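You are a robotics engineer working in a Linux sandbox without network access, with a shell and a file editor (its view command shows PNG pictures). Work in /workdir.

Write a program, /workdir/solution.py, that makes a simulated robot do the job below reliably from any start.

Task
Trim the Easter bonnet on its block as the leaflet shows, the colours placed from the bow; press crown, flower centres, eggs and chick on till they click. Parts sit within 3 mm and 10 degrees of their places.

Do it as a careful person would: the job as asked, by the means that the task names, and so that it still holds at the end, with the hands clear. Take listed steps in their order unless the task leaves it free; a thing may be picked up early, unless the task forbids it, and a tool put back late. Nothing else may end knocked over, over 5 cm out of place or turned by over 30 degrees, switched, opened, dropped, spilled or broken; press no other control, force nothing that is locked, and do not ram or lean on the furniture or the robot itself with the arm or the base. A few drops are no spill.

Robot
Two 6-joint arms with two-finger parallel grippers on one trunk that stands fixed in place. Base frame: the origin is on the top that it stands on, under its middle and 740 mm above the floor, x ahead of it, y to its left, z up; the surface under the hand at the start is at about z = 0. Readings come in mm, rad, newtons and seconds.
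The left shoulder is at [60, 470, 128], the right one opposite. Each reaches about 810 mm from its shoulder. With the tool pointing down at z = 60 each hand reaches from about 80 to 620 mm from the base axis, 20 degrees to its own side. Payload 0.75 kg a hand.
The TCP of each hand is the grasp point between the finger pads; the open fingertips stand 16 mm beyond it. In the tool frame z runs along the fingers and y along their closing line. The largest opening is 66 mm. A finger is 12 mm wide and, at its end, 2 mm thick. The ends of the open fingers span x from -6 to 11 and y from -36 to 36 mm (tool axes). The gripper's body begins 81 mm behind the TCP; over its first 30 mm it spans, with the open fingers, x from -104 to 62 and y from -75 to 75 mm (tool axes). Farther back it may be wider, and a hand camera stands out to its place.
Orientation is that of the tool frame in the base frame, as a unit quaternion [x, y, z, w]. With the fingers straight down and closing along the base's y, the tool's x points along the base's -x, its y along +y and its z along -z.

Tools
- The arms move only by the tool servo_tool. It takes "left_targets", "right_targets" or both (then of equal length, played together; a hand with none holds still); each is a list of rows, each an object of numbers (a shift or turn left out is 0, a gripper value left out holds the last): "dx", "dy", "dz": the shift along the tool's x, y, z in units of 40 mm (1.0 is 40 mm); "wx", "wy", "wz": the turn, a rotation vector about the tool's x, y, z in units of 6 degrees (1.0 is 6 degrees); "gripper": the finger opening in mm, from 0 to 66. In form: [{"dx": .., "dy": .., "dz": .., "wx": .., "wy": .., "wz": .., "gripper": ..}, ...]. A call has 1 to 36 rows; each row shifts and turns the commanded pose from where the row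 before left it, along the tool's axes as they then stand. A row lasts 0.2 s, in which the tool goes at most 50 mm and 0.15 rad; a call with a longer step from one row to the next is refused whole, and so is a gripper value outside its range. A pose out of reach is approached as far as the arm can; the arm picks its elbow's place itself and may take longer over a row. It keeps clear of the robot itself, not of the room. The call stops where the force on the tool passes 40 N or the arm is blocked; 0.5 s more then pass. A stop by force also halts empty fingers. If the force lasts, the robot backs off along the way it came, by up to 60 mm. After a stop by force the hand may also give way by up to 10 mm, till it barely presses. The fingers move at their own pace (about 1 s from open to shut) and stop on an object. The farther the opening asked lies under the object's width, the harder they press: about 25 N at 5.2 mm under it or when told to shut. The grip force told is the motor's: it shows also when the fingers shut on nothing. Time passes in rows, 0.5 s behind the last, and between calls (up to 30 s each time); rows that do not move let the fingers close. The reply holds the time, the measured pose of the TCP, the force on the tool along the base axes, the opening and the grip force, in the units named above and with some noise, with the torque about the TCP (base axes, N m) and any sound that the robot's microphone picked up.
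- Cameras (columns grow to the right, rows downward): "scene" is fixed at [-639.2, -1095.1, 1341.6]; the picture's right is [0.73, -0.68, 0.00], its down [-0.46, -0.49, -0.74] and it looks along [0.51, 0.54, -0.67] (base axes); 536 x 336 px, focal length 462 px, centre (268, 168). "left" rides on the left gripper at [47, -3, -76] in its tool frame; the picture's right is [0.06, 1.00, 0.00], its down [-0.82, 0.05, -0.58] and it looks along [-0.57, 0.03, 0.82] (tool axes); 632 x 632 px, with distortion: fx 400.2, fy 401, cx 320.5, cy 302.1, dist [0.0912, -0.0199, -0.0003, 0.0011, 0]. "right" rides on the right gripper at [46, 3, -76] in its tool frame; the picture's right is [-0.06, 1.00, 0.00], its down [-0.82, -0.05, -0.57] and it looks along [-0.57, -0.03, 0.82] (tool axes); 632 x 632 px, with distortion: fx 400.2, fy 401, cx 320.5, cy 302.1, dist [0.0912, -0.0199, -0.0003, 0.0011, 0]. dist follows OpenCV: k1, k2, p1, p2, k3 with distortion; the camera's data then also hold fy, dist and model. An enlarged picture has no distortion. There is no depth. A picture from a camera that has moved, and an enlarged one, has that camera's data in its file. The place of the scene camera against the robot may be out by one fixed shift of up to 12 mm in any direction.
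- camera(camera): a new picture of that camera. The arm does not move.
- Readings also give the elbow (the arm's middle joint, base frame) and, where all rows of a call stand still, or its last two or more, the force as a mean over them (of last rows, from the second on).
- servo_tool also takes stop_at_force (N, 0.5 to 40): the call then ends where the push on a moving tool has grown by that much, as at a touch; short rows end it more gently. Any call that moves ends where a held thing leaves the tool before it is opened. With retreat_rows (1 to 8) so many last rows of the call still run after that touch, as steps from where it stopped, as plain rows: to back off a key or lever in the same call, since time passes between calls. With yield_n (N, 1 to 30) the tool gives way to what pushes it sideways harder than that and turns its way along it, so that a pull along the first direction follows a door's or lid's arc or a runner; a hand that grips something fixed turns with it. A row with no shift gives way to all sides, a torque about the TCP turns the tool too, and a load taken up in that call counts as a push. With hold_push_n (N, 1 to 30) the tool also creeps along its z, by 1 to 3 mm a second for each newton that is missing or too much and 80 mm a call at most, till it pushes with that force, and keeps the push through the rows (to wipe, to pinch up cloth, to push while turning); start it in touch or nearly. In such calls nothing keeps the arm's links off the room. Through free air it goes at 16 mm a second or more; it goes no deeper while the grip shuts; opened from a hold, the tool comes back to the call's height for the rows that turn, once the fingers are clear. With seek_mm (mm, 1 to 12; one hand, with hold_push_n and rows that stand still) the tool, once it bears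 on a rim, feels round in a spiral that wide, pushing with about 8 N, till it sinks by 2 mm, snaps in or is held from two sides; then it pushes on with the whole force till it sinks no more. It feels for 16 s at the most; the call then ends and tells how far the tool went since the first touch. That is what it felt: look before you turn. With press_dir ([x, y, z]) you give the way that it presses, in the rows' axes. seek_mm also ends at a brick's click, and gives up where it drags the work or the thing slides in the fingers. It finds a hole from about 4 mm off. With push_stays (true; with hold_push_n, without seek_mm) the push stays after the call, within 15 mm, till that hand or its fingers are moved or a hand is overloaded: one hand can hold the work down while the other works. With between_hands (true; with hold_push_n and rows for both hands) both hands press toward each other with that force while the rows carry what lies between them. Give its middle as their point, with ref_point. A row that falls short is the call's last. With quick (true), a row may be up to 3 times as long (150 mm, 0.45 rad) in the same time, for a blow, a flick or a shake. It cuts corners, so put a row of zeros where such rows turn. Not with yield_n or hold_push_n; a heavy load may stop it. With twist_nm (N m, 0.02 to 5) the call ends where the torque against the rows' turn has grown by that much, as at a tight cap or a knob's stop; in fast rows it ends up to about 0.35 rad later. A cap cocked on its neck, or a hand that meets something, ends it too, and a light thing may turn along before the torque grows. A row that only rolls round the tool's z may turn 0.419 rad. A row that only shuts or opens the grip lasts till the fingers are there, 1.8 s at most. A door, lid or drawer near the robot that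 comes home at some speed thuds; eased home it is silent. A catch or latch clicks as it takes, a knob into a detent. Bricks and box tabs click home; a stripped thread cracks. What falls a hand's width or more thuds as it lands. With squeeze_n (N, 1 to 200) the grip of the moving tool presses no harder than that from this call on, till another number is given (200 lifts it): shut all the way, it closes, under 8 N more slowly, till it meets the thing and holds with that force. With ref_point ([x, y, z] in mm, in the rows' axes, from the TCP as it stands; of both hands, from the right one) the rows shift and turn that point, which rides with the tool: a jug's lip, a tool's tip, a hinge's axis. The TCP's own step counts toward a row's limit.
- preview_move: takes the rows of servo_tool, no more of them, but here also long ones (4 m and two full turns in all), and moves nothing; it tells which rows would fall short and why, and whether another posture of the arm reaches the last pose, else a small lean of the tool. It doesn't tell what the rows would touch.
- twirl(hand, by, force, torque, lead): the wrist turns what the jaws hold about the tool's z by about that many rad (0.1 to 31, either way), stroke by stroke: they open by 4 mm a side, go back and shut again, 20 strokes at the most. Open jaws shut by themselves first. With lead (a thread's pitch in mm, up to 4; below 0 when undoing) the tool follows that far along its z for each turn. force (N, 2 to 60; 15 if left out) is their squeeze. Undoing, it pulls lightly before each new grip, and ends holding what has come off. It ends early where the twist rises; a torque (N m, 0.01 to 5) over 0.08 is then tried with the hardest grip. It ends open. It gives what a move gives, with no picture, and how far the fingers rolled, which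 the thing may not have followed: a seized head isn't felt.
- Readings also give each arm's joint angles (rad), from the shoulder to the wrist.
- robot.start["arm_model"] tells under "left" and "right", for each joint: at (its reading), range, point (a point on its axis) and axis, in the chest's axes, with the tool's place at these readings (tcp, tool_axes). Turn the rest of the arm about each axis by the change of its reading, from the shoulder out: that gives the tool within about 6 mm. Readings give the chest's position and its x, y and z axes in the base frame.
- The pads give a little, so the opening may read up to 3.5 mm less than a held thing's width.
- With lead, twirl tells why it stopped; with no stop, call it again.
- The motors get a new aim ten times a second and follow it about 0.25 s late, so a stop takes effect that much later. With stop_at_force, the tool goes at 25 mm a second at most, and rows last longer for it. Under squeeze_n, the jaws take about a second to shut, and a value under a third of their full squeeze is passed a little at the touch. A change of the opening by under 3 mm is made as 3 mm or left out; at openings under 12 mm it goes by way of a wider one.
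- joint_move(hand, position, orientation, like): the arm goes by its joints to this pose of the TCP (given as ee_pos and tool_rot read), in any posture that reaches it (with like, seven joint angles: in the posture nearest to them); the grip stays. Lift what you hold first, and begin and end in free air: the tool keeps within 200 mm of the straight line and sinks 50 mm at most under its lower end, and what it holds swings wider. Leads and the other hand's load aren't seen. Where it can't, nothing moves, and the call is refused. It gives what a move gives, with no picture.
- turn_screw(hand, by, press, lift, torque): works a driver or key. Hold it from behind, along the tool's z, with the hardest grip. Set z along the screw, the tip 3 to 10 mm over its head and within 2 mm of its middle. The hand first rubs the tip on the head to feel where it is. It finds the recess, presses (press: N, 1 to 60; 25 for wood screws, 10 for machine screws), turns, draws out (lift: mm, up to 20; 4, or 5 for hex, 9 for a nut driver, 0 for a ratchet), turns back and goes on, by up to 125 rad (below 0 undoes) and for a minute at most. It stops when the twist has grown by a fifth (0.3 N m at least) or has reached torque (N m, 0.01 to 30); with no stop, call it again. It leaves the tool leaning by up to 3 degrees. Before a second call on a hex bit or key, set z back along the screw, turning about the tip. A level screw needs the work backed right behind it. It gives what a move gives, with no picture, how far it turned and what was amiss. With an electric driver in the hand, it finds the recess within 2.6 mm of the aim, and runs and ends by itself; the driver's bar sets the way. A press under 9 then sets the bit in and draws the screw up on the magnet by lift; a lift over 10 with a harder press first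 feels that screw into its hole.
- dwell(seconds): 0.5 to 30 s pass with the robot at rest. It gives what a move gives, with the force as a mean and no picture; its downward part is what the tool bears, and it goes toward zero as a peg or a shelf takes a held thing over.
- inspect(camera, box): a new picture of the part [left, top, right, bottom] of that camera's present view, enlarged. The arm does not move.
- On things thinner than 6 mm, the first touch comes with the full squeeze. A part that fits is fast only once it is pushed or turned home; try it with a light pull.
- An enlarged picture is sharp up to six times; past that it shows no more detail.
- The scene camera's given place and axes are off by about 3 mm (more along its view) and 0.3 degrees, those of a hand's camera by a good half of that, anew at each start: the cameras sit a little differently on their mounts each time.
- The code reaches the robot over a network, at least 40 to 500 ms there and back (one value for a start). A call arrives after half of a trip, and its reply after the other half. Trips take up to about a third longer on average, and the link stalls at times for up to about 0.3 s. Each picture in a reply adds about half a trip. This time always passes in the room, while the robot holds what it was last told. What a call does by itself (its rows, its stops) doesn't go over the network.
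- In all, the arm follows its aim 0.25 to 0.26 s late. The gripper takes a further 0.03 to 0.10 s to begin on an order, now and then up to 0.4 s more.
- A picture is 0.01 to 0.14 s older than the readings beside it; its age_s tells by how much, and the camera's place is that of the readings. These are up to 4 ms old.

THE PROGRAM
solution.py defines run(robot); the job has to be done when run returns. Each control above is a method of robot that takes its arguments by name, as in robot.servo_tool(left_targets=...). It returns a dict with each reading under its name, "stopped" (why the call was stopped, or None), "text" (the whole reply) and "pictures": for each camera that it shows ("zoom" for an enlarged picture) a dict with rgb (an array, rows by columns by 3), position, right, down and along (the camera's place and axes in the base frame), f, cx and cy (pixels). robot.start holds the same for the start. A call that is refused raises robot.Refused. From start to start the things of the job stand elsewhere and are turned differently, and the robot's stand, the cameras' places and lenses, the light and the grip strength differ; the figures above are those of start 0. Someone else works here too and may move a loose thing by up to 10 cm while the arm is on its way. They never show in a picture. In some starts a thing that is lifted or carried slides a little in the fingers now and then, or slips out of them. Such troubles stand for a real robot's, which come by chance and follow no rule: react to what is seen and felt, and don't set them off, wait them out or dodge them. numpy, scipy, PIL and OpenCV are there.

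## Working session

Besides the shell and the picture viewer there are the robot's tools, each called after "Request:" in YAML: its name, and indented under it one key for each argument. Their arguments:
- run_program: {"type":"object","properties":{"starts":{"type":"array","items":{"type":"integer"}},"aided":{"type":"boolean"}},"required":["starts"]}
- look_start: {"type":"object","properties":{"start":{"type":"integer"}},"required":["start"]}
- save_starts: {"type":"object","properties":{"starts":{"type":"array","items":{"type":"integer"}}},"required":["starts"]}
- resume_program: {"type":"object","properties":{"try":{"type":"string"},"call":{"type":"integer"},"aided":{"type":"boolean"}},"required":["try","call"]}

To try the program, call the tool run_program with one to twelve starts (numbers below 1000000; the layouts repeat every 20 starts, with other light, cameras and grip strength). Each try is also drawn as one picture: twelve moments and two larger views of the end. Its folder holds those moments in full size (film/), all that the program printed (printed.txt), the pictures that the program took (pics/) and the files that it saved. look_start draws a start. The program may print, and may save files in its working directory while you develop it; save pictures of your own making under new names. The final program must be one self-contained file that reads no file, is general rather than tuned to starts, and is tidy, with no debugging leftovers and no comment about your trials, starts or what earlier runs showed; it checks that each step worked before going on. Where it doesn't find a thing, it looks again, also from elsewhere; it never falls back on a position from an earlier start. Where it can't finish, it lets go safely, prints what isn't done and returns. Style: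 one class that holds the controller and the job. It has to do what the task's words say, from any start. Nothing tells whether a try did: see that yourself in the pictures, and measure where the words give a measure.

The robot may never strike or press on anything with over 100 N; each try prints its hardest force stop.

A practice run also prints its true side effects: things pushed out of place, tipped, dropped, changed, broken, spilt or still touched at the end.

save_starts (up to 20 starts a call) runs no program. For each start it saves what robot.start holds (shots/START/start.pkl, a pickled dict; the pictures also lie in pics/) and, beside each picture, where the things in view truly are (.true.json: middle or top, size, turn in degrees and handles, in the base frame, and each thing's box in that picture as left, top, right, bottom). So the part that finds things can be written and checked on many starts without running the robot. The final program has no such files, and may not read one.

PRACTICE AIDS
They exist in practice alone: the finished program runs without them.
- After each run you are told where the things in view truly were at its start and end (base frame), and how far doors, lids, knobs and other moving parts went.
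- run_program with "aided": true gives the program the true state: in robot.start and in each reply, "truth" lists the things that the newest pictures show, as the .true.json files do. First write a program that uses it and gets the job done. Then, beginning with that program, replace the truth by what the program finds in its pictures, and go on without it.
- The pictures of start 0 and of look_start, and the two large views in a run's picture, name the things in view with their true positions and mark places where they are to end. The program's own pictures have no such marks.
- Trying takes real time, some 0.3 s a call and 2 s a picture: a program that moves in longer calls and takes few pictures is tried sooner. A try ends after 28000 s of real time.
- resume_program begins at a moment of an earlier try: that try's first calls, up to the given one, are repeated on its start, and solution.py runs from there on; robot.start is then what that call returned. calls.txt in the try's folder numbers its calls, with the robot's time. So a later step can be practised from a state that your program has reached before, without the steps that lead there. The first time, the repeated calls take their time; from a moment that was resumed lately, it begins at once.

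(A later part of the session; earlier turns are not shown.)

```bash
cd /workdir; cat src/50_job.py | head -520
```

```text
# ---------------------------------------------------------------- the job

# The leaflet's steps: the part, and the angle of its pin counter-clockwise from the bow (None: in the middle).
STEMS, PEGS = (80, 200, 320), (20, 140, 260)
STEPS = [(("brim", "straw"), None), (("crown", "straw"), None), (("band", "lilac"), None),
         *((("leaf", "green"), angle) for angle in STEMS),
         *((("large", colour), angle) for colour, angle in zip(("pink", "lilac", "purple"), STEMS)),
         *((("small", colour), angle) for colour, angle in zip(("purple", "white", "pink"), STEMS)),
         *((("centre", "gold"), angle) for angle in STEMS),
         *((("egg", colour), angle) for colour, angle in zip(("blue", "orange", "lime"), PEGS)),
         (("nest", "brown"), None), (("chick", "gold"), None)]
# For each part: the height of its seat over the brim's underside, that of the tip it slips over, and its turn from the bow.
SEATS = {"brim": (0, 27.5, 0), "crown": (SHEET, 27.5, 0), "band": (SHEET, SHEET + CROWN_TOP, 0),
         "leaf": (SHEET, STEM_TOP, 30), "large": (SHEET + FLOOR, STEM_TOP, 0), "small": (SHEET + 2 * FLOOR, STEM_TOP, 30),
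         "centre": (SHEET + 3 * FLOOR, STEM_TOP, 0), "egg": (SHEET, PEG_TOP, 0),
         "nest": (SHEET + CROWN_TOP, SHEET + CROWN_PIN_TOP, 0), "chick": (SHEET + CROWN_TOP + 2, SHEET + CROWN_PIN_TOP, 0)}
CLICKING, CUPS = ("crown", "centre", "egg", "chick"), ("leaf", "large", "small")
# Places to look from: bearing and distance from the shoulder, height, and the tool's lean, roll and sideways lean.
HOME = (10, 300, 300, 0, 0, 0)
LOOKOUTS = [(10, 300, 310, -8, 0, 0), (35, 290, 310, -8, 0, 0), (60, 300, 300, -10, 30, 10), (85, 330, 290, -5, -30, -10),
            (85, 460, 230, 0, 60, 0), (65, 480, 220, 0, -70, 20), (50, 420, 260, -5, -110, 0), (45, 380, 250, -10, 70, -25),
            (20, 350, 280, -5, 120, 0), (10, 330, 300, 0, 90, 0), (10, 400, 260, -5, 60, 0), (40, 460, 260, 25, 0, 0)]
RUN_IN = 11.
ROW_UNITS = np.repeat([40, 6 * DEG], 3)
SAG = np.array([0, -2.65, -2.5, -12, -12, 0]) / 1000     # how far each joint's aim has to lead it for each N m of weight,
STICK = np.array([4.8, 2.5, 7.2, 1.8, 1.8, 4]) / 1000       # how far to overcome its friction,
DRAG = np.array([0, 1.3, 0, 0, 0, 0]) / 1000            # and how much that grows with the weight


def lookout(hand, bearing, distance, height, lean, roll, side):
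    """Joint angles for a place to look from; the left arm's are mirrored."""
    bearing, roll, side = np.array([bearing, roll, side]) * DEG * (-1 if hand == "left" else 1)
    rot = spin(2, bearing) @ spin(0, side) @ downward(0, lean * DEG) @ spin(2, roll)
    return joints(hand, pose(SHOULDER[hand] * [1, 1, 0] + spin(2, bearing) @ [distance, 0, height], rot))


def seat_of(step, brim):
    (kind, _), angle = step
    height, _, twist = SEATS[kind]
    place = spin(2, (angle or 0) * DEG) @ [ORBIT * (angle is not None), 0, height]
    return brim @ standing(place, twist * DEG)


class Milliner:
    """Drives both arms and trims the bonnet."""

    def __init__(self, robot):
        self.robot = robot
        self.q, self.command, self.opening, self.given_mounts, self.tables = {}, {}, {}, {}, {}
        self.errors = {hand: np.zeros(len(ERROR_SPREAD)) for hand in HANDS}
        self.things, self.field, self.hand, self.held, self.clicked = [], None, "left", None, False
        self.read(robot.start)
        for hand in HANDS:
            self.given_mounts[hand] = inv(links(hand, self.q[hand])[0]) @ given_frame(robot.start["pictures"][hand])
        self.mounts = dict(self.given_mounts)

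    def note(self, *words):
        pass

    def show(self, *words):
        pass

    # ------------------------------------------------------------ moving

    def read(self, reply):
        self.reply = reply
        self.clicked |= any(word in str(reply.get("heard")) for word in ("snap", "click"))
        for hand in HANDS:
            rot = Rotation.from_quat(reply[hand + "_tool_rot"]).as_matrix()
            self.q[hand] = joints(hand, pose(reply[hand + "_ee_pos"], rot))
            self.opening[hand] = reply[hand + "_grip_width"]

    def tool(self):
        return true_tool(self.hand, self.q[self.hand], self.errors[self.hand])

    def solve(self, tools, hand=None):
        return true_joints(hand or self.hand, tools, self.errors[hand or self.hand])

    def play(self, aims, opening=None, **options):
        """Send the working arm's aim through these poses, one a row. False if it was stopped."""
        hand = self.hand
        for first in range(0, len(aims), 36):
            rows, command = [], self.command[hand]
            for tool in aims[first:first + 36]:
                step = gap(inv(command) @ tool, pose())
                step = np.r_[step[:3].round(1), step[3:].round(3)]
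                command = command @ nudged(pose(), step)
                rows.append(dict(zip(("dx", "dy", "dz", "wx", "wy", "wz"), (step / ROW_UNITS).tolist())))
            if opening is not None:
                rows[0]["gripper"] = float(np.clip(opening, 0, WIDEST))
            self.read(self.robot.servo_tool(**{hand + "_targets": rows}, **options))
            self.command[hand] = links(hand, self.q[hand])[0] if self.reply["stopped"] else command
            if self.reply["stopped"]:
                self.note("stopped", self.reply["stopped"])
                return False
        return True

    def follow(self, path, pace, opening=None, **options):
        """Move along a joint path at that many mm a row, leading the soft joints by what weight and friction take."""
        if leeway(path).min() < -0.1:
            raise RuntimeError("the way is out of reach")
        walked = np.r_[0, np.cumsum(strides(self.hand, path))]
        ease = 0.3 * (walked[-1] > 2 * pace)
        count = int(np.ceil(walked[-1] / pace * (1 + ease)))
        shares = np.arange(1, count + 1) / count
        shares = shares - ease * np.sin(2 * np.pi * shares) / (2 * np.pi)
        rows = np.array([np.interp(shares * walked[-1], walked, joint) for joint in path.T]).T
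        ways = np.clip(np.diff(rows, axis=0, prepend=path[:1]) * count / 0.001, -1, 1)
        rows, ways = np.vstack([rows, rows[-1], rows[-1], rows[-1]]), np.vstack([ways, ways[-1], ways[-1], np.zeros(6)])
        weight = gravity(self.hand, rows)
        return self.play(links(self.hand, rows + SAG * weight + ways * (STICK + DRAG * np.abs(weight)))[0], opening, **options)

    def glide(self, tool, pace=10., opening=None, **options):
        """Move the TCP straight to that pose."""
        return self.follow(self.solve(between(self.tool(), tool)), pace, opening, **options)

    def shift(self, steps, **options):
        """Shift the aim by these steps, one a row, without turning it; the joints then trail it steadily."""
        return self.play(shifted(self.command[self.hand], np.cumsum(steps, 0)), **options)

    def sink(self, depth, pace=2.5, **options):
        count = int(np.ceil(abs(depth) / pace))
        return self.shift([-UP * depth / count] * count, **options)

    def lower(self, tool, beyond=0.):
        """Sink to the height of that pose or till something is in the way. How much is left to go."""
        left = self.tool()[2, 3] - tool[2, 3]
        for limit in (np.inf, 3, 3, 3):
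            depth = min(left + beyond, limit)
            if depth < 0.8:
                break
            self.sink(depth)
            before, left = left, self.tool()[2, 3] - tool[2, 3]
            if before - left < 0.25 * depth:
                break
        return left

    def relax(self):
        self.glide(self.tool())

    def settle(self, tool, point=FINGERTIP, tolerance=0.5):
        """Come down to that pose from above, and again with a better aim till that point of the tool is in its place."""
        self.glide(shifted(tool, UP * RUN_IN))
        q, arm = self.q[self.hand], (tool[:3, 3] - SHOULDER[self.hand]) * [1, 1, 0]
        trail = gap(*links(self.hand, q + np.outer([1, 0], STICK * [0, 1, 1, 0, -1, 0]))[0])[:3]
        self.shift([(trail - UP * RUN_IN) / 5] * 5)
        for attempt in range(7):
            off = (carry(tool, point[None]) - carry(self.tool(), point[None]))[0]
            if norm(off * [1, 1, 0.25]) < tolerance * (1 + attempt / 10):
                break
            swing = np.cross(UP, arm)
            swing *= STICK[0] * np.clip(swing @ off / norm(arm) / 0.4, -1, 1)
            self.shift([UP * RUN_IN + 0.8 * off + swing, 0 * UP, 0 * UP, -swing, *np.outer([0.3, 0.25, 0.2, 0.15, 0.1], -UP * RUN_IN)])
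        self.note("settled", attempt, off)

    def set_fingers(self, opening, **options):
        self.play(self.command[self.hand][None], opening, **options)

    def room(self, *ignored):
        posts = [posts_of(thing) for thing in self.things if all(thing is not other for other in (*ignored, self.held))]
        return SimpleNamespace(field=self.field, posts=np.vstack([np.zeros((0, 4)), *posts]))

    def route(self, goal, opening):
        """The best joint path to these joint angles that clears the room: lifted and drawn in as far as it needs to be."""
        hand, room, balls = self.hand, self.room(), hand_balls(opening)
        if self.held:
            balls = np.vstack([balls, np.c_[carry(self.held.hold, part_balls(self.held.kind)[:, :3]), np.zeros(30)]])
        ends = np.array([self.q[hand], goal])
        tools, best = true_tool(hand, ends, self.errors[hand]), (np.inf, None)
        inward = (SHOULDER[hand] - tools[:, :3, 3]) * [1, 1, 0]
        for level, pull in ((level, pull) for level in (0, 60, 85, 110, 140, 180, 240) for pull in (0, 0.1, 0.25)):
            lifted = shifted(tools, np.maximum(level - tools[:, 2, 3:], 0) * UP + pull * inward)
            corners = np.vstack([ends[0], self.solve(lifted) if level or pull else ends, ends[1]])
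            if leeway(corners[1:3]).min() < min(0, leeway(ends).min()) - 0.01:
                continue
            path = np.vstack([np.linspace(a, b, n, endpoint=False) for a, b, n in zip(corners, corners[1:], (8, 50, 8))] + [goal])
            free = leeway_in(room, true_tool(hand, path, self.errors[hand]), balls)
            steps = strides(hand, path)
            walked = np.r_[0, np.cumsum(steps)]
            wanted = np.minimum(14, np.minimum(free[0] + 0.3 * walked, free[-1] + 0.3 * (walked[-1] - walked)))
            cost = walked[-1] + 40 * max(0, np.max(wanted - free)) ** 2
            best = min(best, (cost, path), key=lambda pair: pair[0])
        self.note("route", round(best[0]), round(strides(hand, best[1]).sum()))
        return best[1]

    def travel(self, goal, opening=None):
        """Go to these joint angles, clear of all things."""
        path = self.route(goal, max(opening or 0, self.opening[self.hand]))
        return self.follow(path, 20 if self.held else 26, opening)

    def use(self, hand):
        """Let this hand do the work, with the other one out of its way."""
        if hand != self.hand:
            self.travel(lookout(self.hand, *HOME))
            self.hand = hand

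    # ------------------------------------------------------------ looking

    def picture(self):
        return self.robot.camera(camera=self.hand)["pictures"][self.hand]

    def view_of(self, hand, picture):
        view = make_view(picture, self.tables[hand])
        view.hand, view.q = hand, joints(hand, view.frame @ inv(self.given_mounts[hand]))
        return view

    def place_view(self, view):
        view.tool = true_tool(view.hand, view.q, self.errors[view.hand])
        view.frame = view.tool @ self.mounts[view.hand]
        hide(view, fingers(self.opening[view.hand], (0, 20, 40, 60, 85)), view.tool)
        return view

    def look(self):
        return self.place_view(self.view_of(self.hand, self.picture()))

    def start_up(self):
        for self.hand in HANDS[::-1]:
            q = lookout(self.hand, *HOME)
            tool = links(self.hand, q)[0]
            like = np.insert(q * ([-1, 1, 1, -1, 1, -1] if self.hand == "left" else 1), 2, 0)
            self.read(self.robot.joint_move(hand=self.hand, position=tool[:3, 3].tolist(), like=like.tolist(),
                                            orientation=Rotation.from_matrix(tool[:3, :3]).as_quat().tolist()))
            self.command[self.hand] = tool

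    def survey(self):
        """Look the table over with both hands; from that, learn the arms' errors, the things' places and the room."""
        views = []
        for self.hand in HANDS:
            pictures = []
            for place in [*LOOKOUTS, HOME]:
                self.follow(np.linspace(self.q[self.hand], lookout(self.hand, *place), 20), 26)
                pictures += [self.picture()] if place != HOME else []
            self.tables[self.hand] = table_colour(pictures)
            own = [self.view_of(self.hand, picture) for picture in pictures]
            self.mounts[self.hand] = mount_by_fingers(own, self.mounts[self.hand], WIDEST)
            views += [self.place_view(view) for view in own]
        plain = [sort for sort in COUNT if sort[0] not in ROLLING]
        for doubt, sorts in ((1., [sort for sort in plain if sort[0] in ("block", "brim", "large", "leaf")]), (0.2, plain)):
            sightings = [found for view in views for found in spot(view, sorts, doubt)]
            sure = [found for found in sightings if found.quality > 0.6 and found.bare > 0.4 and found.shown > 0.45]
            self.errors = calibrate(sure, self.mounts, self.errors)[0]
            local = [inv(found.view.frame) @ found.frame for found in sightings]
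            views = [self.place_view(view) for view in views]
            for found, frame in zip(sightings, local):
                found.frame = found.view.frame @ frame
        sightings += [found for view in views for found in spot(view, [sort for sort in COUNT if sort[0] in ROLLING])]
        self.things = gather(sightings, views)
        for thing in self.things:
            thing.step = None
        self.heights = chart_room(views, self.things)
        self.field = distance_field(self.heights)

    def the(self, kind):
        return next(thing for thing in self.things if thing.kind == kind)

    def without(self, view, things):
        """The picture with these things blotted out."""
        view = SimpleNamespace(**{**vars(view), "label": view.label.copy()})
        for thing in things:
            hide(view, SHAPES[thing.kind], view.tool @ thing.hold if thing is self.held else thing.frame, 4)
        return view

    def refit(self, view, thing, around=20):
        """Find the resting thing anew near its place. False if the picture doesn't show it there."""
        form, (kind, colour) = SHAPES[thing.kind], thing.sort
        place = middle(kind, thing.frame) - UP * (form.radius if tilt(thing.frame) > 1 else form.height / 2)
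        starts = [thing.frame] + [found.frame for found in [examine(view, thing.sort, place, around)] if found]
        if kind == "centre":
            starts += [frame @ pose(UP * form.height, spin(0, np.pi)) for frame in starts if tilt(frame) > 1]
        fits = [judge(view, thing.sort, fit([view], form, colour, frame, slack_of(kind, frame) + [0, 0, 1, 0, 0, 0],
                                            (12, 6, 4, 2.5, 2))) for frame in starts]
        best = max(fits, key=lambda found: found.quality)
        self.note("refit", kind, np.array([found.quality for found in fits]), gap(best.frame, thing.frame), best.shown)
        self.show(view, (kind, best.frame))
        if best.quality > 0.4:
            thing.frame = best.frame
        return best.quality > 0.4

    def overlook(self, hand, place, height):
        """Joint angles from which the hand's camera has that place between the picture's top and the fingers, if any."""
        bearing = heading(place - SHOULDER[hand])
        for lean in np.array([-5, 10, 25, 40]) * DEG:
            rot = downward(bearing, lean)
            q = self.solve(pose(place * [1, 1, 0] - rot[:, 2] * height / np.cos(lean) + 0.15 * height * rot[:, 0], rot), hand)
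            if leeway(q) > 0.1 and clearance(self.room(), carry(links(hand, q)[0], hand_balls(WIDEST)[:, :3]), 50) > 0:
                return q

    def find(self, thing):
        """Look for a thing that isn't where it was: round about there, and then all over the table."""
        hands = sorted(HANDS, key=lambda hand: hand != self.hand)[bool(self.held):]
        places = [(hand, self.overlook(hand, thing.frame[:3, 3], height)) for hand in hands for height in (150, 250)]
        places += [(hand, lookout(hand, *place)) for hand in hands for place in LOOKOUTS]
        others, views, sightings = [other for other in self.things if other is not thing], [], []
        for hand, q in places:
            if q is not None:
                self.use(hand)
                self.travel(q, WIDEST)
                views.append(self.look())
                sightings += spot(views[-1], [thing.sort])
                for found in gather(sightings, views, others):
                    self.note("found", thing.sort, found.score, found.frame[:3, 3], tilt(found.frame) / DEG)
                    thing.frame = found.frame
                    return
        raise RuntimeError(f"the {thing.sort[1]} {thing.kind} is nowhere to be seen")

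    def check_hold(self, view):
        """Find anew how the part sits in the fingers. False if it isn't there."""
        thing, local = self.held, SimpleNamespace(**{**vars(view), "frame": self.mounts[self.hand]})
        found = fit([local], SHAPES[thing.kind], thing.sort[1], thing.hold, [2, 0.7, 1, 0.02, 0.08, 0.05], (12, 6, 4, 2.5, 2))
        judge(local, thing.sort, found)
        self.note("hold", found.share, found.filled, gap(found.frame, thing.hold), self.opening[self.hand])
        self.show(view, (thing.kind, view.tool @ found.frame))
        thing.hold = found.frame
        return self.opening[self.hand] > 0.5 * GRIPS[thing.kind][2] and found.filled > 0.5

    def check_bonnet(self, views):
        """Find the brim on the block anew, and with it all that sits on it. False if the pictures don't show it there."""
        brim, held = self.the("brim"), [self.held] if self.held else []
        on_top = [thing for thing in self.things if thing.step and thing is not brim]
        frame, slack = standing([*brim.frame[:2, 3], BLOCK_TOP], heading(brim.frame[:3, 0])), [5, 5, 1, 0.006, 0.006, 0.1]
        masked = [self.without(view, on_top + held) for view in views]
        rim = fit(masked, RIM, "straw", frame, slack, (16, 8, 4, 2))
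        frame = standing([*rim.frame[:2, 3], BLOCK_TOP], heading(frame[:3, 0]) + brim_turn(masked, rim.frame))
        masked = [self.without(view, [thing for thing in on_top if thing.kind in ROLLING] + held) for view in views]
        found = fit(masked, CROWNED if self.the("crown").step else SHAPES["brim"], "straw", frame, slack, (6, 3, 2, 2))
        self.note("bonnet", rim.share, rim.points, gap(found.frame, brim.frame) * [1, 1, 1, 57, 57, 57], found.frame[2, 3])
        self.show(views[-1], ("bonnet", found.frame), *([(self.held.kind, views[-1].tool @ self.held.hold)] if self.held else []))
        if rim.share > 0.4:
            brim.frame = found.frame
            for thing in on_top:
                thing.frame = self.seat(thing.step)
        return rim.share > 0.4

    def check_seat(self, thing):
        """Whether the part that was just let go is seen to sit in its place."""
        view = self.look()
        if not self.check_bonnet([view]) or thing.kind == "brim":
            return abs(self.the("brim").frame[2, 3] - BLOCK_TOP) < 3
        view = self.without(view, [self.the("crown")] * (thing.kind == "band"))
        found = fit([view], SHAPES[thing.kind], thing.sort[1], thing.frame, [3, 3, 2, 0.05, 0.05, 0.2], (12, 6, 4, 2.5, 2))
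        off = gap(judge(view, thing.sort, found).frame, thing.frame)
        self.note("seat", thing.kind, found.share, found.filled, off * [1, 1, 1, 57, 57, 57])
        self.show(view, (thing.kind, found.frame))
        return found.share > 0.4 and norm(off[:2]) < 3 and abs(off[2]) < 4 and norm(off[3:]) < 10 * DEG

    # ------------------------------------------------------------ planning

    def effort(self, hand, tools, widths, room):
        """What it costs the hand to work at these poses: near its limits, leaning or close to things. Infinite if it can't."""
        cost, able = np.full(len(tools), np.inf), np.flatnonzero(lean_of(tools) < MAX_LEAN)
        spare = np.minimum(*(leeway(self.solve(shifted(tools[able], UP * lift), hand)) for lift in (0, HOVER + 10)))
        for width in np.unique(widths[able]):
            mine = (spare > 0.04) & (widths[able] == width)
            if mine.any():
                chosen = tools[able[mine]]
                free = leeway_in(room, chosen, hand_balls(min(width + 8, WIDEST)))
                cost[able[mine]] = 0.4 / spare[mine] + 3 * lean_of(chosen) ** 2 + np.where(free > -2.5, 5 * np.exp(-free / 2), np.inf)
        return cost

    def best_move(self, thing, frame, goals, onward, room, seating=False):
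        """The cheapest way to take the part from that pose and put it at one of the goals, each with its onward cost."""
        tools, widths = grips(thing.kind, frame)
        best = SimpleNamespace(cost=np.inf)
        for hand in HANDS:
            taking = self.effort(hand, tools, widths, self.room(thing))
            able = np.flatnonzero(taking < best.cost)
            puts = goals[:, None] @ inv(frame) @ tools[able]
            cost = self.effort(hand, puts.reshape(-1, 4, 4), np.tile(widths[able], len(goals)), room).reshape(puts.shape[:2])
            cost += taking[able] + np.reshape(onward, (-1, 1)) + 0.3 * (hand != self.hand)
            cost += 0.1 * np.arccos(np.clip(np.sum(puts[..., :3, 1] * tools[able, :3, 1], -1), -1, 1))
            if seating:
                cost += np.where(lean_of(puts) < SEAT_LEAN, 10 * lean_of(puts) ** 2, np.inf)
            if cost.size and cost.min() < best.cost:
                goal, k = np.unravel_index(cost.argmin(), cost.shape)
                best = SimpleNamespace(cost=cost.min(), hand=hand, tool=tools[able[k]], width=widths[able[k]], goal=goals[goal],
                                       seating=seating)
        return best

    def free_spots(self, thing, count=7):
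        """Open places on the table, away from the bonnet but near to it and to the part."""
        spots = np.array([[x, y, 0.] for x in range(110, 480, 15) for y in range(-330, 560, 15)])
        room, block = self.room(thing), self.the("block").frame[:3, 3]
        free = np.minimum(clearance(room, spots[:, None]), norm(spots - block) - 105)
        score = np.minimum(free, 75) - 0.07 * (norm(spots - block) + norm(spots - thing.frame[:3, 3]))
        chosen = []
        for k in np.argsort(-score):
            if free[k] > SHAPES[thing.kind].radius + 12 and all(norm(spots[k] - spot) > 90 for spot in chosen):
                chosen.append(spots[k])
        return chosen[:count]

    def seat_room(self, thing, step):
        return self.room(thing, *(other for other in self.things if other.step and other.step[1] == step[1]
                                  and other.kind in ("leaf", "large", "small", "nest")))

    def seat(self, step):
        """Where the step's part belongs."""
        brim = self.the("brim")
        return seat_of(step, brim.frame if brim.step else standing(self.the("block").frame[:3, 3] + UP * BLOCK_TOP, 0))

    def plan(self, thing, step, direct=True):
        """The part's next move: to its seat, else upright onto the table, else onto its side where it can be stood up."""
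        seats, room, seat_room = variants(thing.kind, self.seat(step)), self.room(thing), self.seat_room(thing, step)
        best = self.best_move(thing, thing.frame, seats, 0, seat_room, True) if direct else SimpleNamespace(cost=np.inf)
        if best.cost < 12 or thing.kind == "brim":
            return best
        spots, yaws = self.free_spots(thing), np.arange(24) * np.pi / 12
        onward = [6 + self.best_move(thing, standing(spot, 0), seats, 0, seat_room, True).cost for spot in spots]
        uprights = np.array([standing(spot, yaws) for spot in spots])
        moves = [best, self.best_move(thing, thing.frame, uprights.reshape(-1, 4, 4), np.repeat(onward, len(yaws)), room)]
        if min(move.cost for move in moves) > 30 and tilt(thing.frame) > 1:
            raised = shifted(thing.frame, UP * SHAPES[thing.kind].radius - middle(thing.kind, thing.frame))
            for k in np.argsort(onward)[:3]:
                goals = uprights[k, ::2] @ raised
                later = [6 + self.best_move(thing, goal, uprights[k], onward[k], room).cost for goal in goals]
                moves.append(self.best_move(thing, thing.frame, goals, later, room))
        self.note("plan", np.array([move.cost for move in moves]))
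        return min(moves, key=lambda move: move.cost)

    # ------------------------------------------------------------ handling

    def pick(self, thing, move):
        """Look at the part from close by, take it and lift it. False if it wasn't as expected or didn't come along."""
        self.use(move.hand)
        planned, tool = thing.frame, move.tool
        top = np.max(posts_of(thing)[:, 3]) if thing.kind != "crown" else CROWN_TOP
        above = UP * (top + 6 - carry(tool, FINGERTIP[None])[0, 2])
        self.travel(self.solve(shifted(tool, UP * (110 if thing.kind == "brim" else HOVER))), min(move.width + 8, WIDEST))
        for stage in range(4):
            if not self.refit(self.look(), thing):
                self.find(thing)
                return False
            aimed, tool = tool, min(grips(thing.kind, thing.frame)[0], key=lambda tool: norm(gap(tool, move.tool)[3:]))
            if norm(gap(tool, move.tool)[:3]) > 12 or thing.frame[:3, 2] @ planned[:3, 2] < 0.9:
                return False
            if stage and norm(gap(tool, aimed)[:2]) < 1:
                break
            self.settle(shifted(tool, above), tolerance=0.7)
        left = self.lower(tool)
        self.relax()
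        if left > 3 or not self.refit(self.look(), thing, 4):
            self.note("not down", left)
            self.slide(above + UP * 10)
            return False
        self.set_fingers(0)
        self.note("gripped", thing.kind, left, self.opening[self.hand], self.reply[self.hand + "_finger_force"], gap(self.tool(), tool)[:3])
        self.held, thing.hold, thing.step = thing, inv(self.tool()) @ thing.frame, None
        thing.hold[1, 3] -= middle(thing.kind, thing.hold)[1]
        if abs(self.opening[self.hand] - move.width) > 7:
            self.let_go()
            return False
        self.slide(UP * 30, 8)
        return self.check_hold(self.look())

    def slide(self, step, pace=10.):
        return self.glide(shifted(self.tool(), step), pace)

    def carry_to(self, frame):
        return frame @ inv(self.held.hold)

    def let_go(self, rise=HOVER):
        """Open the fingers a little and draw them off upward."""
        thing, self.held = self.held, None
        thing.frame = self.tool() @ thing.hold
        self.relax()
        self.set_fingers(self.opening[self.hand] + 8)
        self.slide(UP * rise, 7)

    def put(self, goal):
        """Set the held part down on the table."""
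        thing = self.held
        self.travel(self.solve(self.carry_to(shifted(goal, UP * 25))))
        if not self.check_hold(self.look()):
            return False
        self.glide(self.carry_to(shifted(goal, UP * 8)))
        self.note("put", self.lower(self.carry_to(goal), 1.5), gap(self.tool() @ thing.hold, goal))
        self.let_go()
        return self.refit(self.look(), thing)

    def slip_on(self, step, goal):
        """Bring the held part over its pin or post and lower it to its seat. False if it doesn't get there."""
        thing, (height, tip, _) = self.held, SEATS[self.held.kind]
        on_brim = thing.kind != "brim"

        def over(lift):
            seat = min(variants(thing.kind, self.seat(step)), key=lambda seat: norm(gap(seat, goal)[3:]))
            return self.carry_to(shifted(seat, UP * lift))

        clear = tip - height
        for attempt in range(4):
            ahead = -over(0)[:3, 0] * [1, 1, 0] * (SHAPES[thing.kind].radius * on_brim + 8)
            self.travel(self.solve(shifted(over(clear + 23), ahead)))
            views = [self.look()]
            if not self.check_hold(views[0]):
                return False
            if on_brim:
                self.check_bonnet(views)
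            self.glide(over(clear + 20))
            self.glide(over(clear + 10))
            views.append(self.look())
            if not self.check_hold(views[-1]):
                return False
            if on_brim:
                self.check_bonnet(views)
            self.settle(over(clear + 4), thing.hold[:3, 3])
            left = self.lower(over(clear - 8))
            self.note("entered", left, gap(self.tool(), over(clear - 8))[:3], self.reply[self.hand + "_force"])
            if left < 4:
                left = self.lower(over(0), 1.5)
                self.note("lowered", left, gap(self.tool(), over(0)) * [1, 1, 1, 57, 57, 57], self.reply[self.hand + "_force"])
                if left < 4:
                    return True
            self.glide(shifted(self.tool(), UP * (over(clear + 15)[2, 3] - self.tool()[2, 3])), 5)
        return False

    def press(self):
        """Push the held part down, harder and harder, till it clicks."""
        start = self.tool()
        for _ in range(12):
            if self.clicked or self.reply[self.hand + "_force"][2] > 32 or not self.sink(3):
                break
```

```bash
cd /workdir; sed -n 520,548p src/50_job.py; cat devjob.py mk.sh rs.sh exp/r.py exp/e20.py; cat src/10_kin.py src/40_space.py
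```

```text
                break
            self.note("press", gap(self.tool(), start)[:3], self.reply[self.hand + "_force"])
        return self.clicked

    # ------------------------------------------------------------ the steps

    def trim(self, step):
        """Put the step's part in its place."""
        for _ in range(8):
            choices = [(self.plan(thing, step), thing) for thing in self.things if thing.sort == step[0] and not thing.step]
            move, thing = min(choices, key=lambda choice: choice[0].cost)
            self.note("move", step, move.cost, move.seating, lean_of(move.tool) / DEG, thing.frame[:3, 3])
            if not self.pick(thing, move):
                if self.held:
                    raise RuntimeError("pick")
                continue
            self.clicked = False
            if not move.seating:
                self.put(move.goal)
            elif self.slip_on(step, move.goal):
                if thing.kind in CLICKING:
                    self.press()
                self.let_go()
                thing.step = step
                self.note("seated", self.check_seat(thing), self.clicked)
                return
            else:
                raise RuntimeError("slip")
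        raise RuntimeError("tries")
import pickle,os,time,glob,traceback
np.set_printoptions(precision=2,suppress=True,linewidth=200)
class Counter:
    def __init__(s,robot): s.robot=robot;s.n=0;s.start=robot.start;s.time=0;s.truth=None;s.odd=None
    def __getattr__(s,name):
        def call(**kw):
            r=getattr(s.robot,name)(**kw);s.n+=1;s.time=r.get('time_s',s.time)
            if r.get('truth'): s.truth=r['truth']
            odd=[l for l in r['text'].split('\n') if l.strip() and 'joints allow' not in l and 'stops so far' not in l and not l.startswith(('left_','right_','time_s','chest','truth'))]
            if odd and name!='camera' and odd!=s.odd: print(f'  [{s.n}] TEXT',str(odd)[:300],[k for k in r if not k.startswith(('left','right','time_s','chest','truth','text','stopped','pictures'))])
            if name!='camera': s.odd=odd
            return r
        return call
def draw(view,fits,scale=1):
    im=cv2.resize(np.clip(view.rgb[:,:,::-1],0,255).astype(np.uint8),None,fx=scale,fy=scale,interpolation=cv2.INTER_CUBIC)
    for form,frame,*txt in fits:
        P=[outline(view,s,frame)[0] for s in form.solids.values()]+[r[0][facing(view,r,frame)] for r in form.creases]
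        for u in project(view,carry(frame,np.vstack(P))): cv2.circle(im,tuple(int(v) for v in np.clip((u+.5)*scale,-999,9999)),0,(0,0,255),-1)
    return im
class Dev(Milliner):
    def __init__(s,robot,ck=None):
        c=Counter(robot)
        if ck:
            s.__dict__.update(pickle.load(open(ck,'rb')));s.robot=c;c.n=s.calls;s.clicked=False;s.field=distance_field(s.heights);s.read(robot.start if 'left_ee_pos' in robot.start else s.reply)
        else: super().__init__(c)
    def note(s,*w):
        if w[0]=='route' and w[1]<w[2]+5: return
        print(f'[{s.robot.n} {s.robot.time:.0f}s {s.hand[0]}]',*[np.round(x,2) if isinstance(x,(float,np.ndarray)) else x for x in w])
    def save(s,tag=''):
        s.calls=s.robot.n;d={k:v for k,v in s.__dict__.items() if k not in('robot','field')};d['reply']={k:v for k,v in s.reply.items() if k!='pictures'}
        d['heights']=np.float32(s.heights)
        pickle.dump(d,open(f'ck_{s.calls}.pkl','wb'));s.note('checkpoint',tag)
    def look(s):
        p=s.picture();v=s.place_view(s.view_of(s.hand,p));v.n=s.robot.n
        pickle.dump(dict(pic={k:x for k,x in p.items() if k!='rgb'},png=cv2.imencode('.png',p['rgb'])[1],hand=s.hand,opening=dict(s.opening),things=s.things,held=s.held,truth=s.robot.truth),open(f'v_{v.n}.pkl','wb'))
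        return v
    def show(s,view,*fits):
        cv2.imwrite(f'd_{view.n}.jpg',draw(view,[(SHAPES.get(k,CROWNED),f) for k,f in fits]),[cv2.IMWRITE_JPEG_QUALITY,92])
#!/bin/bash
cd /workdir; cat src/*.py devjob.py $1 > solution.py; python -m py_compile solution.py
#!/bin/bash
# rs.sh RUNDIR CALL LAST
cd /workdir; sed "s#CK#$1/ck_$2.pkl#; s#LAST#$3#" exp/r.py > exp/x.py; ./mk.sh exp/x.py
def run(robot):
    m=Dev(robot,'/workdir/runs/CK')
    for step in STEPS[:LAST]:
        if not any(t.step==step for t in m.things): m.trim(step);m.save()
def run(robot):
    m=Dev(robot);m.start_up();m.survey();m.save('survey')
    for step in STEPS[:4]:
        m.trim(step);m.save()
"""Trim the Easter bonnet.  Lengths are in mm, angles in rad, poses are 4 x 4 matrices in the base frame."""
from types import SimpleNamespace

import cv2
import numpy as np
from scipy.spatial.transform import Rotation

DEG = np.pi / 180
UP = np.array([0., 0., 1.])

# ---------------------------------------------------------------- poses


def spin(axis, angle):
    """Rotation matrices about the x, y or z axis (0, 1, 2) for any array of angles."""
    c, s = np.cos(angle), np.sin(angle)
    i, j = (axis + 1) % 3, (axis + 2) % 3
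    rot = np.zeros(np.shape(angle) + (3, 3))
    rot[..., axis, axis] = 1
    rot[..., i, i], rot[..., i, j], rot[..., j, i], rot[..., j, j] = c, -s, s, c
    return rot


def pose(pos=(0, 0, 0), rot=np.eye(3)):
    pos = np.asarray(pos, float)
    out = np.zeros(np.broadcast_shapes(pos.shape[:-1], rot.shape[:-2]) + (4, 4))
    out[..., :3, :3], out[..., :3, 3], out[..., 3, 3] = rot, pos, 1
    return out


def inv(frame):
    return np.linalg.inv(frame)


def carry(frame, points):
    return points @ np.swapaxes(frame[..., :3, :3], -1, -2) + frame[..., None, :3, 3]


def shifted(frame, step):
    return pose(frame[..., :3, 3] + step, frame[..., :3, :3])


def turn(vector):
    return cv2.Rodrigues(np.asarray(vector, float))[0]


def nudged(frame, step):
    """The frame shifted by step[:3] and turned about its own origin by step[3:], both in base axes."""
    return pose(frame[:3, 3] + step[:3], turn(step[3:]) @ frame[:3, :3])


def gap(frame, start):
    """The step that nudges start into frame."""
    rot = Rotation.from_matrix(frame[:3, :3] @ start[:3, :3].T)
    return np.r_[frame[:3, 3] - start[:3, 3], rot.as_rotvec()]


def wrap(angle, period=2 * np.pi):
    return (angle + period / 2) % period - period / 2


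def heading(vector):
    return np.arctan2(vector[..., 1], vector[..., 0])


def norm(vectors):
    return np.linalg.norm(vectors, axis=-1)


def tilt(frame):
    return np.arccos(np.clip(frame[..., 2, 2], -1, 1))


def downward(yaw, lean=0.):
    """Tool axes with the fingers down, leaning ahead along the heading yaw, and the camera behind them."""
    return spin(2, yaw) @ spin(1, np.pi - np.asarray(lean))


# ---------------------------------------------------------------- arms

HANDS = ("left", "right")
SHOULDER = {"left": np.array([60., 470., 128.]), "right": np.array([60., -470., 128.])}
UPPER_ARM, FOREARM, HAND_LENGTH = np.array([59.5, 0., 300.]), 300., 199.8
JOINT_LOW = np.array([-2.9, -1.7, 0.42, -2.9, 0.3, -2.88])
JOINT_HIGH = np.array([2.9, 1.17, 3.0, 2.9, 2.1, 2.88])


def links(hand, q):
    """Pose of the TCP, and each joint's axis and a point on it, at the joint angles q."""
    waist = spin(2, q[..., 0])
    upper = waist @ spin(1, q[..., 1])
    fore = upper @ spin(1, q[..., 2])
    rolled = fore @ spin(2, q[..., 3])
    bent = rolled @ spin(1, q[..., 4])
    elbow = SHOULDER[hand] + upper @ UPPER_ARM
    wrist = elbow + FOREARM * fore[..., 2]
    shoulder = np.broadcast_to(SHOULDER[hand], elbow.shape)
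    axes = np.stack([waist[..., 2], waist[..., 1], waist[..., 1], fore[..., 2], rolled[..., 1], bent[..., 2]], -2)
    points = np.stack([shoulder, shoulder, elbow, wrist, wrist, wrist], -2)
    return pose(wrist + HAND_LENGTH * bent[..., 2], bent @ spin(2, q[..., 5])), axes, points


def joints(hand, tool):
    """Joint angles (elbow up, wrist bent forward) for poses of the TCP; NaN where they are too far."""
    wrist = tool[..., :3, 3] - HAND_LENGTH * tool[..., :3, 2] - SHOULDER[hand]
    upper, crank = norm(UPPER_ARM), np.arctan2(UPPER_ARM[0], UPPER_ARM[2])
    cos = (norm(wrist) ** 2 - upper ** 2 - FOREARM ** 2) / (2 * upper * FOREARM)
    bend = np.arccos(np.where(np.abs(cos) <= 1, cos, np.nan))
    rise = np.arctan2(norm(wrist[..., :2]), wrist[..., 2])
    rise = rise - np.arctan2(FOREARM * np.sin(bend), upper + FOREARM * np.cos(bend))
    rest = np.swapaxes(spin(2, heading(wrist)) @ spin(1, rise + bend), -1, -2) @ tool[..., :3, :3]
    return np.stack([heading(wrist), rise - crank, bend + crank, heading(rest[..., 2]), tilt(rest),
                     np.arctan2(rest[..., 2, 1], -rest[..., 2, 0])], -1)


# ---------------------------------------------------------------- room to move

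CELL, CORNER, CELLS = 2.5, np.array([-300., -900.]), (420, 760)
GRID = CORNER + CELL * np.stack(np.meshgrid(*map(np.arange, CELLS), indexing="ij"), -1)
TIERS = np.array([0, 5, 10, 17, 26, 40, 54, 68, 85, 105, 130, 170, 220, 290, 380, 600])
CLUTTER_HEIGHT, SLAT_HEIGHT, RACK_HEIGHT, RACK_PIN_HEIGHT = 68., 40., 10., 17.


def paint(heights, points, height, combine=np.maximum):
    """Raise (or lower) the map to that height within the convex hull of the points."""
    hull = cv2.convexHull(np.float32((points[:, 1::-1] - CORNER[::-1]) / CELL))
    mask = cv2.fillConvexPoly(np.zeros(CELLS, np.uint8), np.int32(hull * 16), 1, shift=4) > 0
    heights[mask] = combine(heights[mask], height)


def smooth(mask, *passes):
    for operation, size in passes:
        mask = cv2.morphologyEx(np.uint8(mask), operation, np.ones(size))
    return mask > 0


def count_colours(views, things):
    """For each cell, in how many pictures it is bare, brown, anything but bare, behind a part, or wood a little higher up."""
    ground, counts = np.dstack([GRID, np.zeros(CELLS)]), np.zeros((6, *CELLS))
    for view in views:
        sight = ground - view.frame[:3, 3]
        steep = (sight @ view.frame[:3, 2] > 0.6 * norm(sight)) & (view.frame[2, 3] > 0.35 * norm(sight))
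        pixels, masked = project(view, ground[steep]), SimpleNamespace(**{**vars(view), "label": view.label.copy()})
        for thing in things:
            hide(masked, SHAPES[thing.kind], thing.frame, 5)
        plain, labels = labels_at(view, pixels), labels_at(masked, pixels)
        above = labels_at(masked, project(view, ground[steep] + UP * SLAT_HEIGHT / 2))
        counts[:, steep] += [plain == LABEL["table"], labels == LABEL["brown"], ~np.isin(labels, [LABEL["table"], LABEL["dark"]]),
                             labels != plain, above == LABEL["wood"], above != LABEL["dark"]]
    return counts


def chart_room(views, things):
    """Height map of all that isn't a part of the job, from where the pictures show bare table and where they don't."""
    bare, brown, other, shaded, wood, seen = count_colours(views, things)
    free = smooth((bare > 0.1 * other) | (shaded > 0) & (other == 0), (cv2.MORPH_OPEN, (2, 2)), (cv2.MORPH_CLOSE, (2, 2)))
    slats = smooth((wood > 0.6 * seen) & (wood > 1), (cv2.MORPH_OPEN, (2, 2)), (cv2.MORPH_DILATE, (5, 5)))
    heights = np.where(free, slats * SLAT_HEIGHT, CLUTTER_HEIGHT)
    strips = smooth((brown > 0.5 * other) & ~free, (cv2.MORPH_OPEN, (4, 4)), (cv2.MORPH_CLOSE, (1, 25)))
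    count, blobs = cv2.connectedComponents(np.uint8(strips))
    for k in range(1, count):
        centre, sides, angle = cv2.minAreaRect(np.float32(GRID[blobs == k]))
        if 200 < max(sides) < 330 and 25 < min(sides) < 60 and centre[0] > 350:
            rack = standing([*centre, 0], angle * DEG + np.pi / 2 * (sides[1] > sides[0]))
            corners = np.array([[x, y, 0] for x in (-1, 1) for y in (-1, 1)])
            paint(heights, carry(rack, corners * [310 - max(sides) / 2, 28, 0]), RACK_HEIGHT, np.minimum)
            paint(heights, carry(rack, corners * [149, 19, 0]), RACK_HEIGHT)
            for along in np.arange(-2.5, 3) * 51.6:
                paint(heights, carry(rack, circle(1.5, 0, 8, (along, 0))), RACK_PIN_HEIGHT)
    wall = smooth((heights >= CLUTTER_HEIGHT) & (GRID[..., 0] > 480), (cv2.MORPH_OPEN, (17, 5)))
    foot = np.min(np.where(wall, GRID[..., 0], 750), 0, keepdims=True)
    beyond = GRID[..., 0] - cv2.morphologyEx(foot, cv2.MORPH_OPEN, np.ones((1, 17)))
    heights = np.where(beyond > -12, np.maximum(heights * (beyond < -5), 1.75 * (beyond + 16)), heights)
    heights[GRID[..., 1] > GRID[smooth(free, (cv2.MORPH_OPEN, (9, 9)))][:, 1].max()] = 900
    for centre, radius, height in (((0, 0), 45, 54), ((0, 0), 22, 900), (SHOULDER["left"], 62, 170), (SHOULDER["right"], 62, 170)):
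        paint(heights, circle(radius, 0, at=centre), height)
    return heights


def distance_field(heights):
    """For each tier and cell, how far the nearest thing on the map is; below zero inside of one."""
    level = []
    for tier in TIERS:
        solid = np.uint8(heights >= max(tier, 1))
        outside, inside = (cv2.distanceTransform(mask, cv2.DIST_L2, 5) for mask in (1 - solid, solid))
        level.append(CELL * np.minimum(outside - inside - 0.5 + solid, 100))
    return np.float32([np.min([level[k], *(np.hypot(np.maximum(level[j], 0), tier - TIERS[j]) for j in range(k))], 0)
                       for k, tier in enumerate(TIERS)])


def posts_of(thing):
    """Upright cylinders (x, y, radius, top) that hold the thing between them."""
    form = SHAPES[thing.kind]
    if tilt(thing.frame) > 0.5:
        rows = [(0, 0, form.radius, form.height * share) for share in (0.3, 0.5, 0.7)]
    elif thing.kind == "brim":
        rows = [(0, 0, 95, SHEET), (0, 0, 23.5, 17.4), (83, 0, 10, 7)]
        rows += [(*solid[-12:, :2].mean(0), 2.5, solid[-1, 2]) for solid in form.solids["darker"]]
    else:
        rows = {"block": [(0, 0, 78, BLOCK_TOP), (0, 0, 21, 67)], "crown": [(0, 0, 27.5, CROWN_TOP), (0, 0, 2.5, CROWN_PIN_TOP)]
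                }.get(thing.kind, [(0, 0, form.radius, form.height)])
    rows = np.array(rows, float)
    tops = carry(thing.frame, rows[:, [0, 1, 3]])
    return np.c_[tops[:, :2], rows[:, 2], tops[:, 2] + rows[:, 2] * np.sin(tilt(thing.frame))]


def hand_balls(opening):
    """Balls (x, y, z, radius) in the tool frame that cover the hand, with more to spare the farther back they are."""
    balls = [(0, 0, -130, 50), (0, 0, -200, 55), (-102, 0, -102, 9), (-80, 0, -119, 26)]
    for side in (-1, 1):
        for back in (0, 5, 11, 19, 30, 44):
            section = finger_section(back) + [0, opening / 2, 0]
            points = [*section[1::2], section[1::2].mean(0), *(section[::2] if back < 10 else [])]
            balls += [(x, side * y, z, 0.08 * back) for x, y, z in points]
        balls += [(x, side * (opening / 2 + 20), -52, 18) for x in (-16, 18)]
        balls += [(0, side * 55, -92, 32), (0, side * 18, -92, 32)]
        balls += [(x, side * 10, z, 8) for x, z in ((42, -74), (60, -74), (60, -90))]
        balls += [(x, side * 28, z, 9) for x, z in ((-60, -102), (-81, -102), (-102, -102), (-102, -136))]
    return np.array(balls)


def clearance(room, points, radii=0.):
    """How far sets of balls stay off the things on the map and the posts."""
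    cell = np.clip(np.rint((points[..., :2] - CORNER) / CELL).astype(int), 0, np.array(CELLS) - 1)
    level = np.interp(points[..., 2], TIERS[:-1], np.arange(len(TIERS) - 1))
    below, above = (room.field[level.astype(int) + k, cell[..., 0], cell[..., 1]] for k in (0, 1))
    free = below + (above - below) * (level % 1)
    low, high = points.reshape(-1, 3).min(0) - 60, points.reshape(-1, 3).max(0) + 60
    for x, y, radius, top in room.posts:
        if low[0] - radius < x < high[0] + radius and low[1] - radius < y < high[1] + radius and top > low[2]:
            out, up = np.hypot(points[..., 0] - x, points[..., 1] - y) - radius, points[..., 2] - top
            free = np.minimum(free, np.where((out > 0) & (up > 0), np.hypot(out, up), np.maximum(out, up)))
    return np.min(free - radii, -1)


def leeway_in(room, tools, balls):
    """How far the balls on a tool at these poses stay off all things and the table, which fingertips may come near."""
    points = carry(tools, balls[:, :3])
    return np.minimum(clearance(room, points, balls[:, 3]), np.min(points[..., 2] - balls[:, 3] + 5 * (balls[:, 3] < 3), -1))
```

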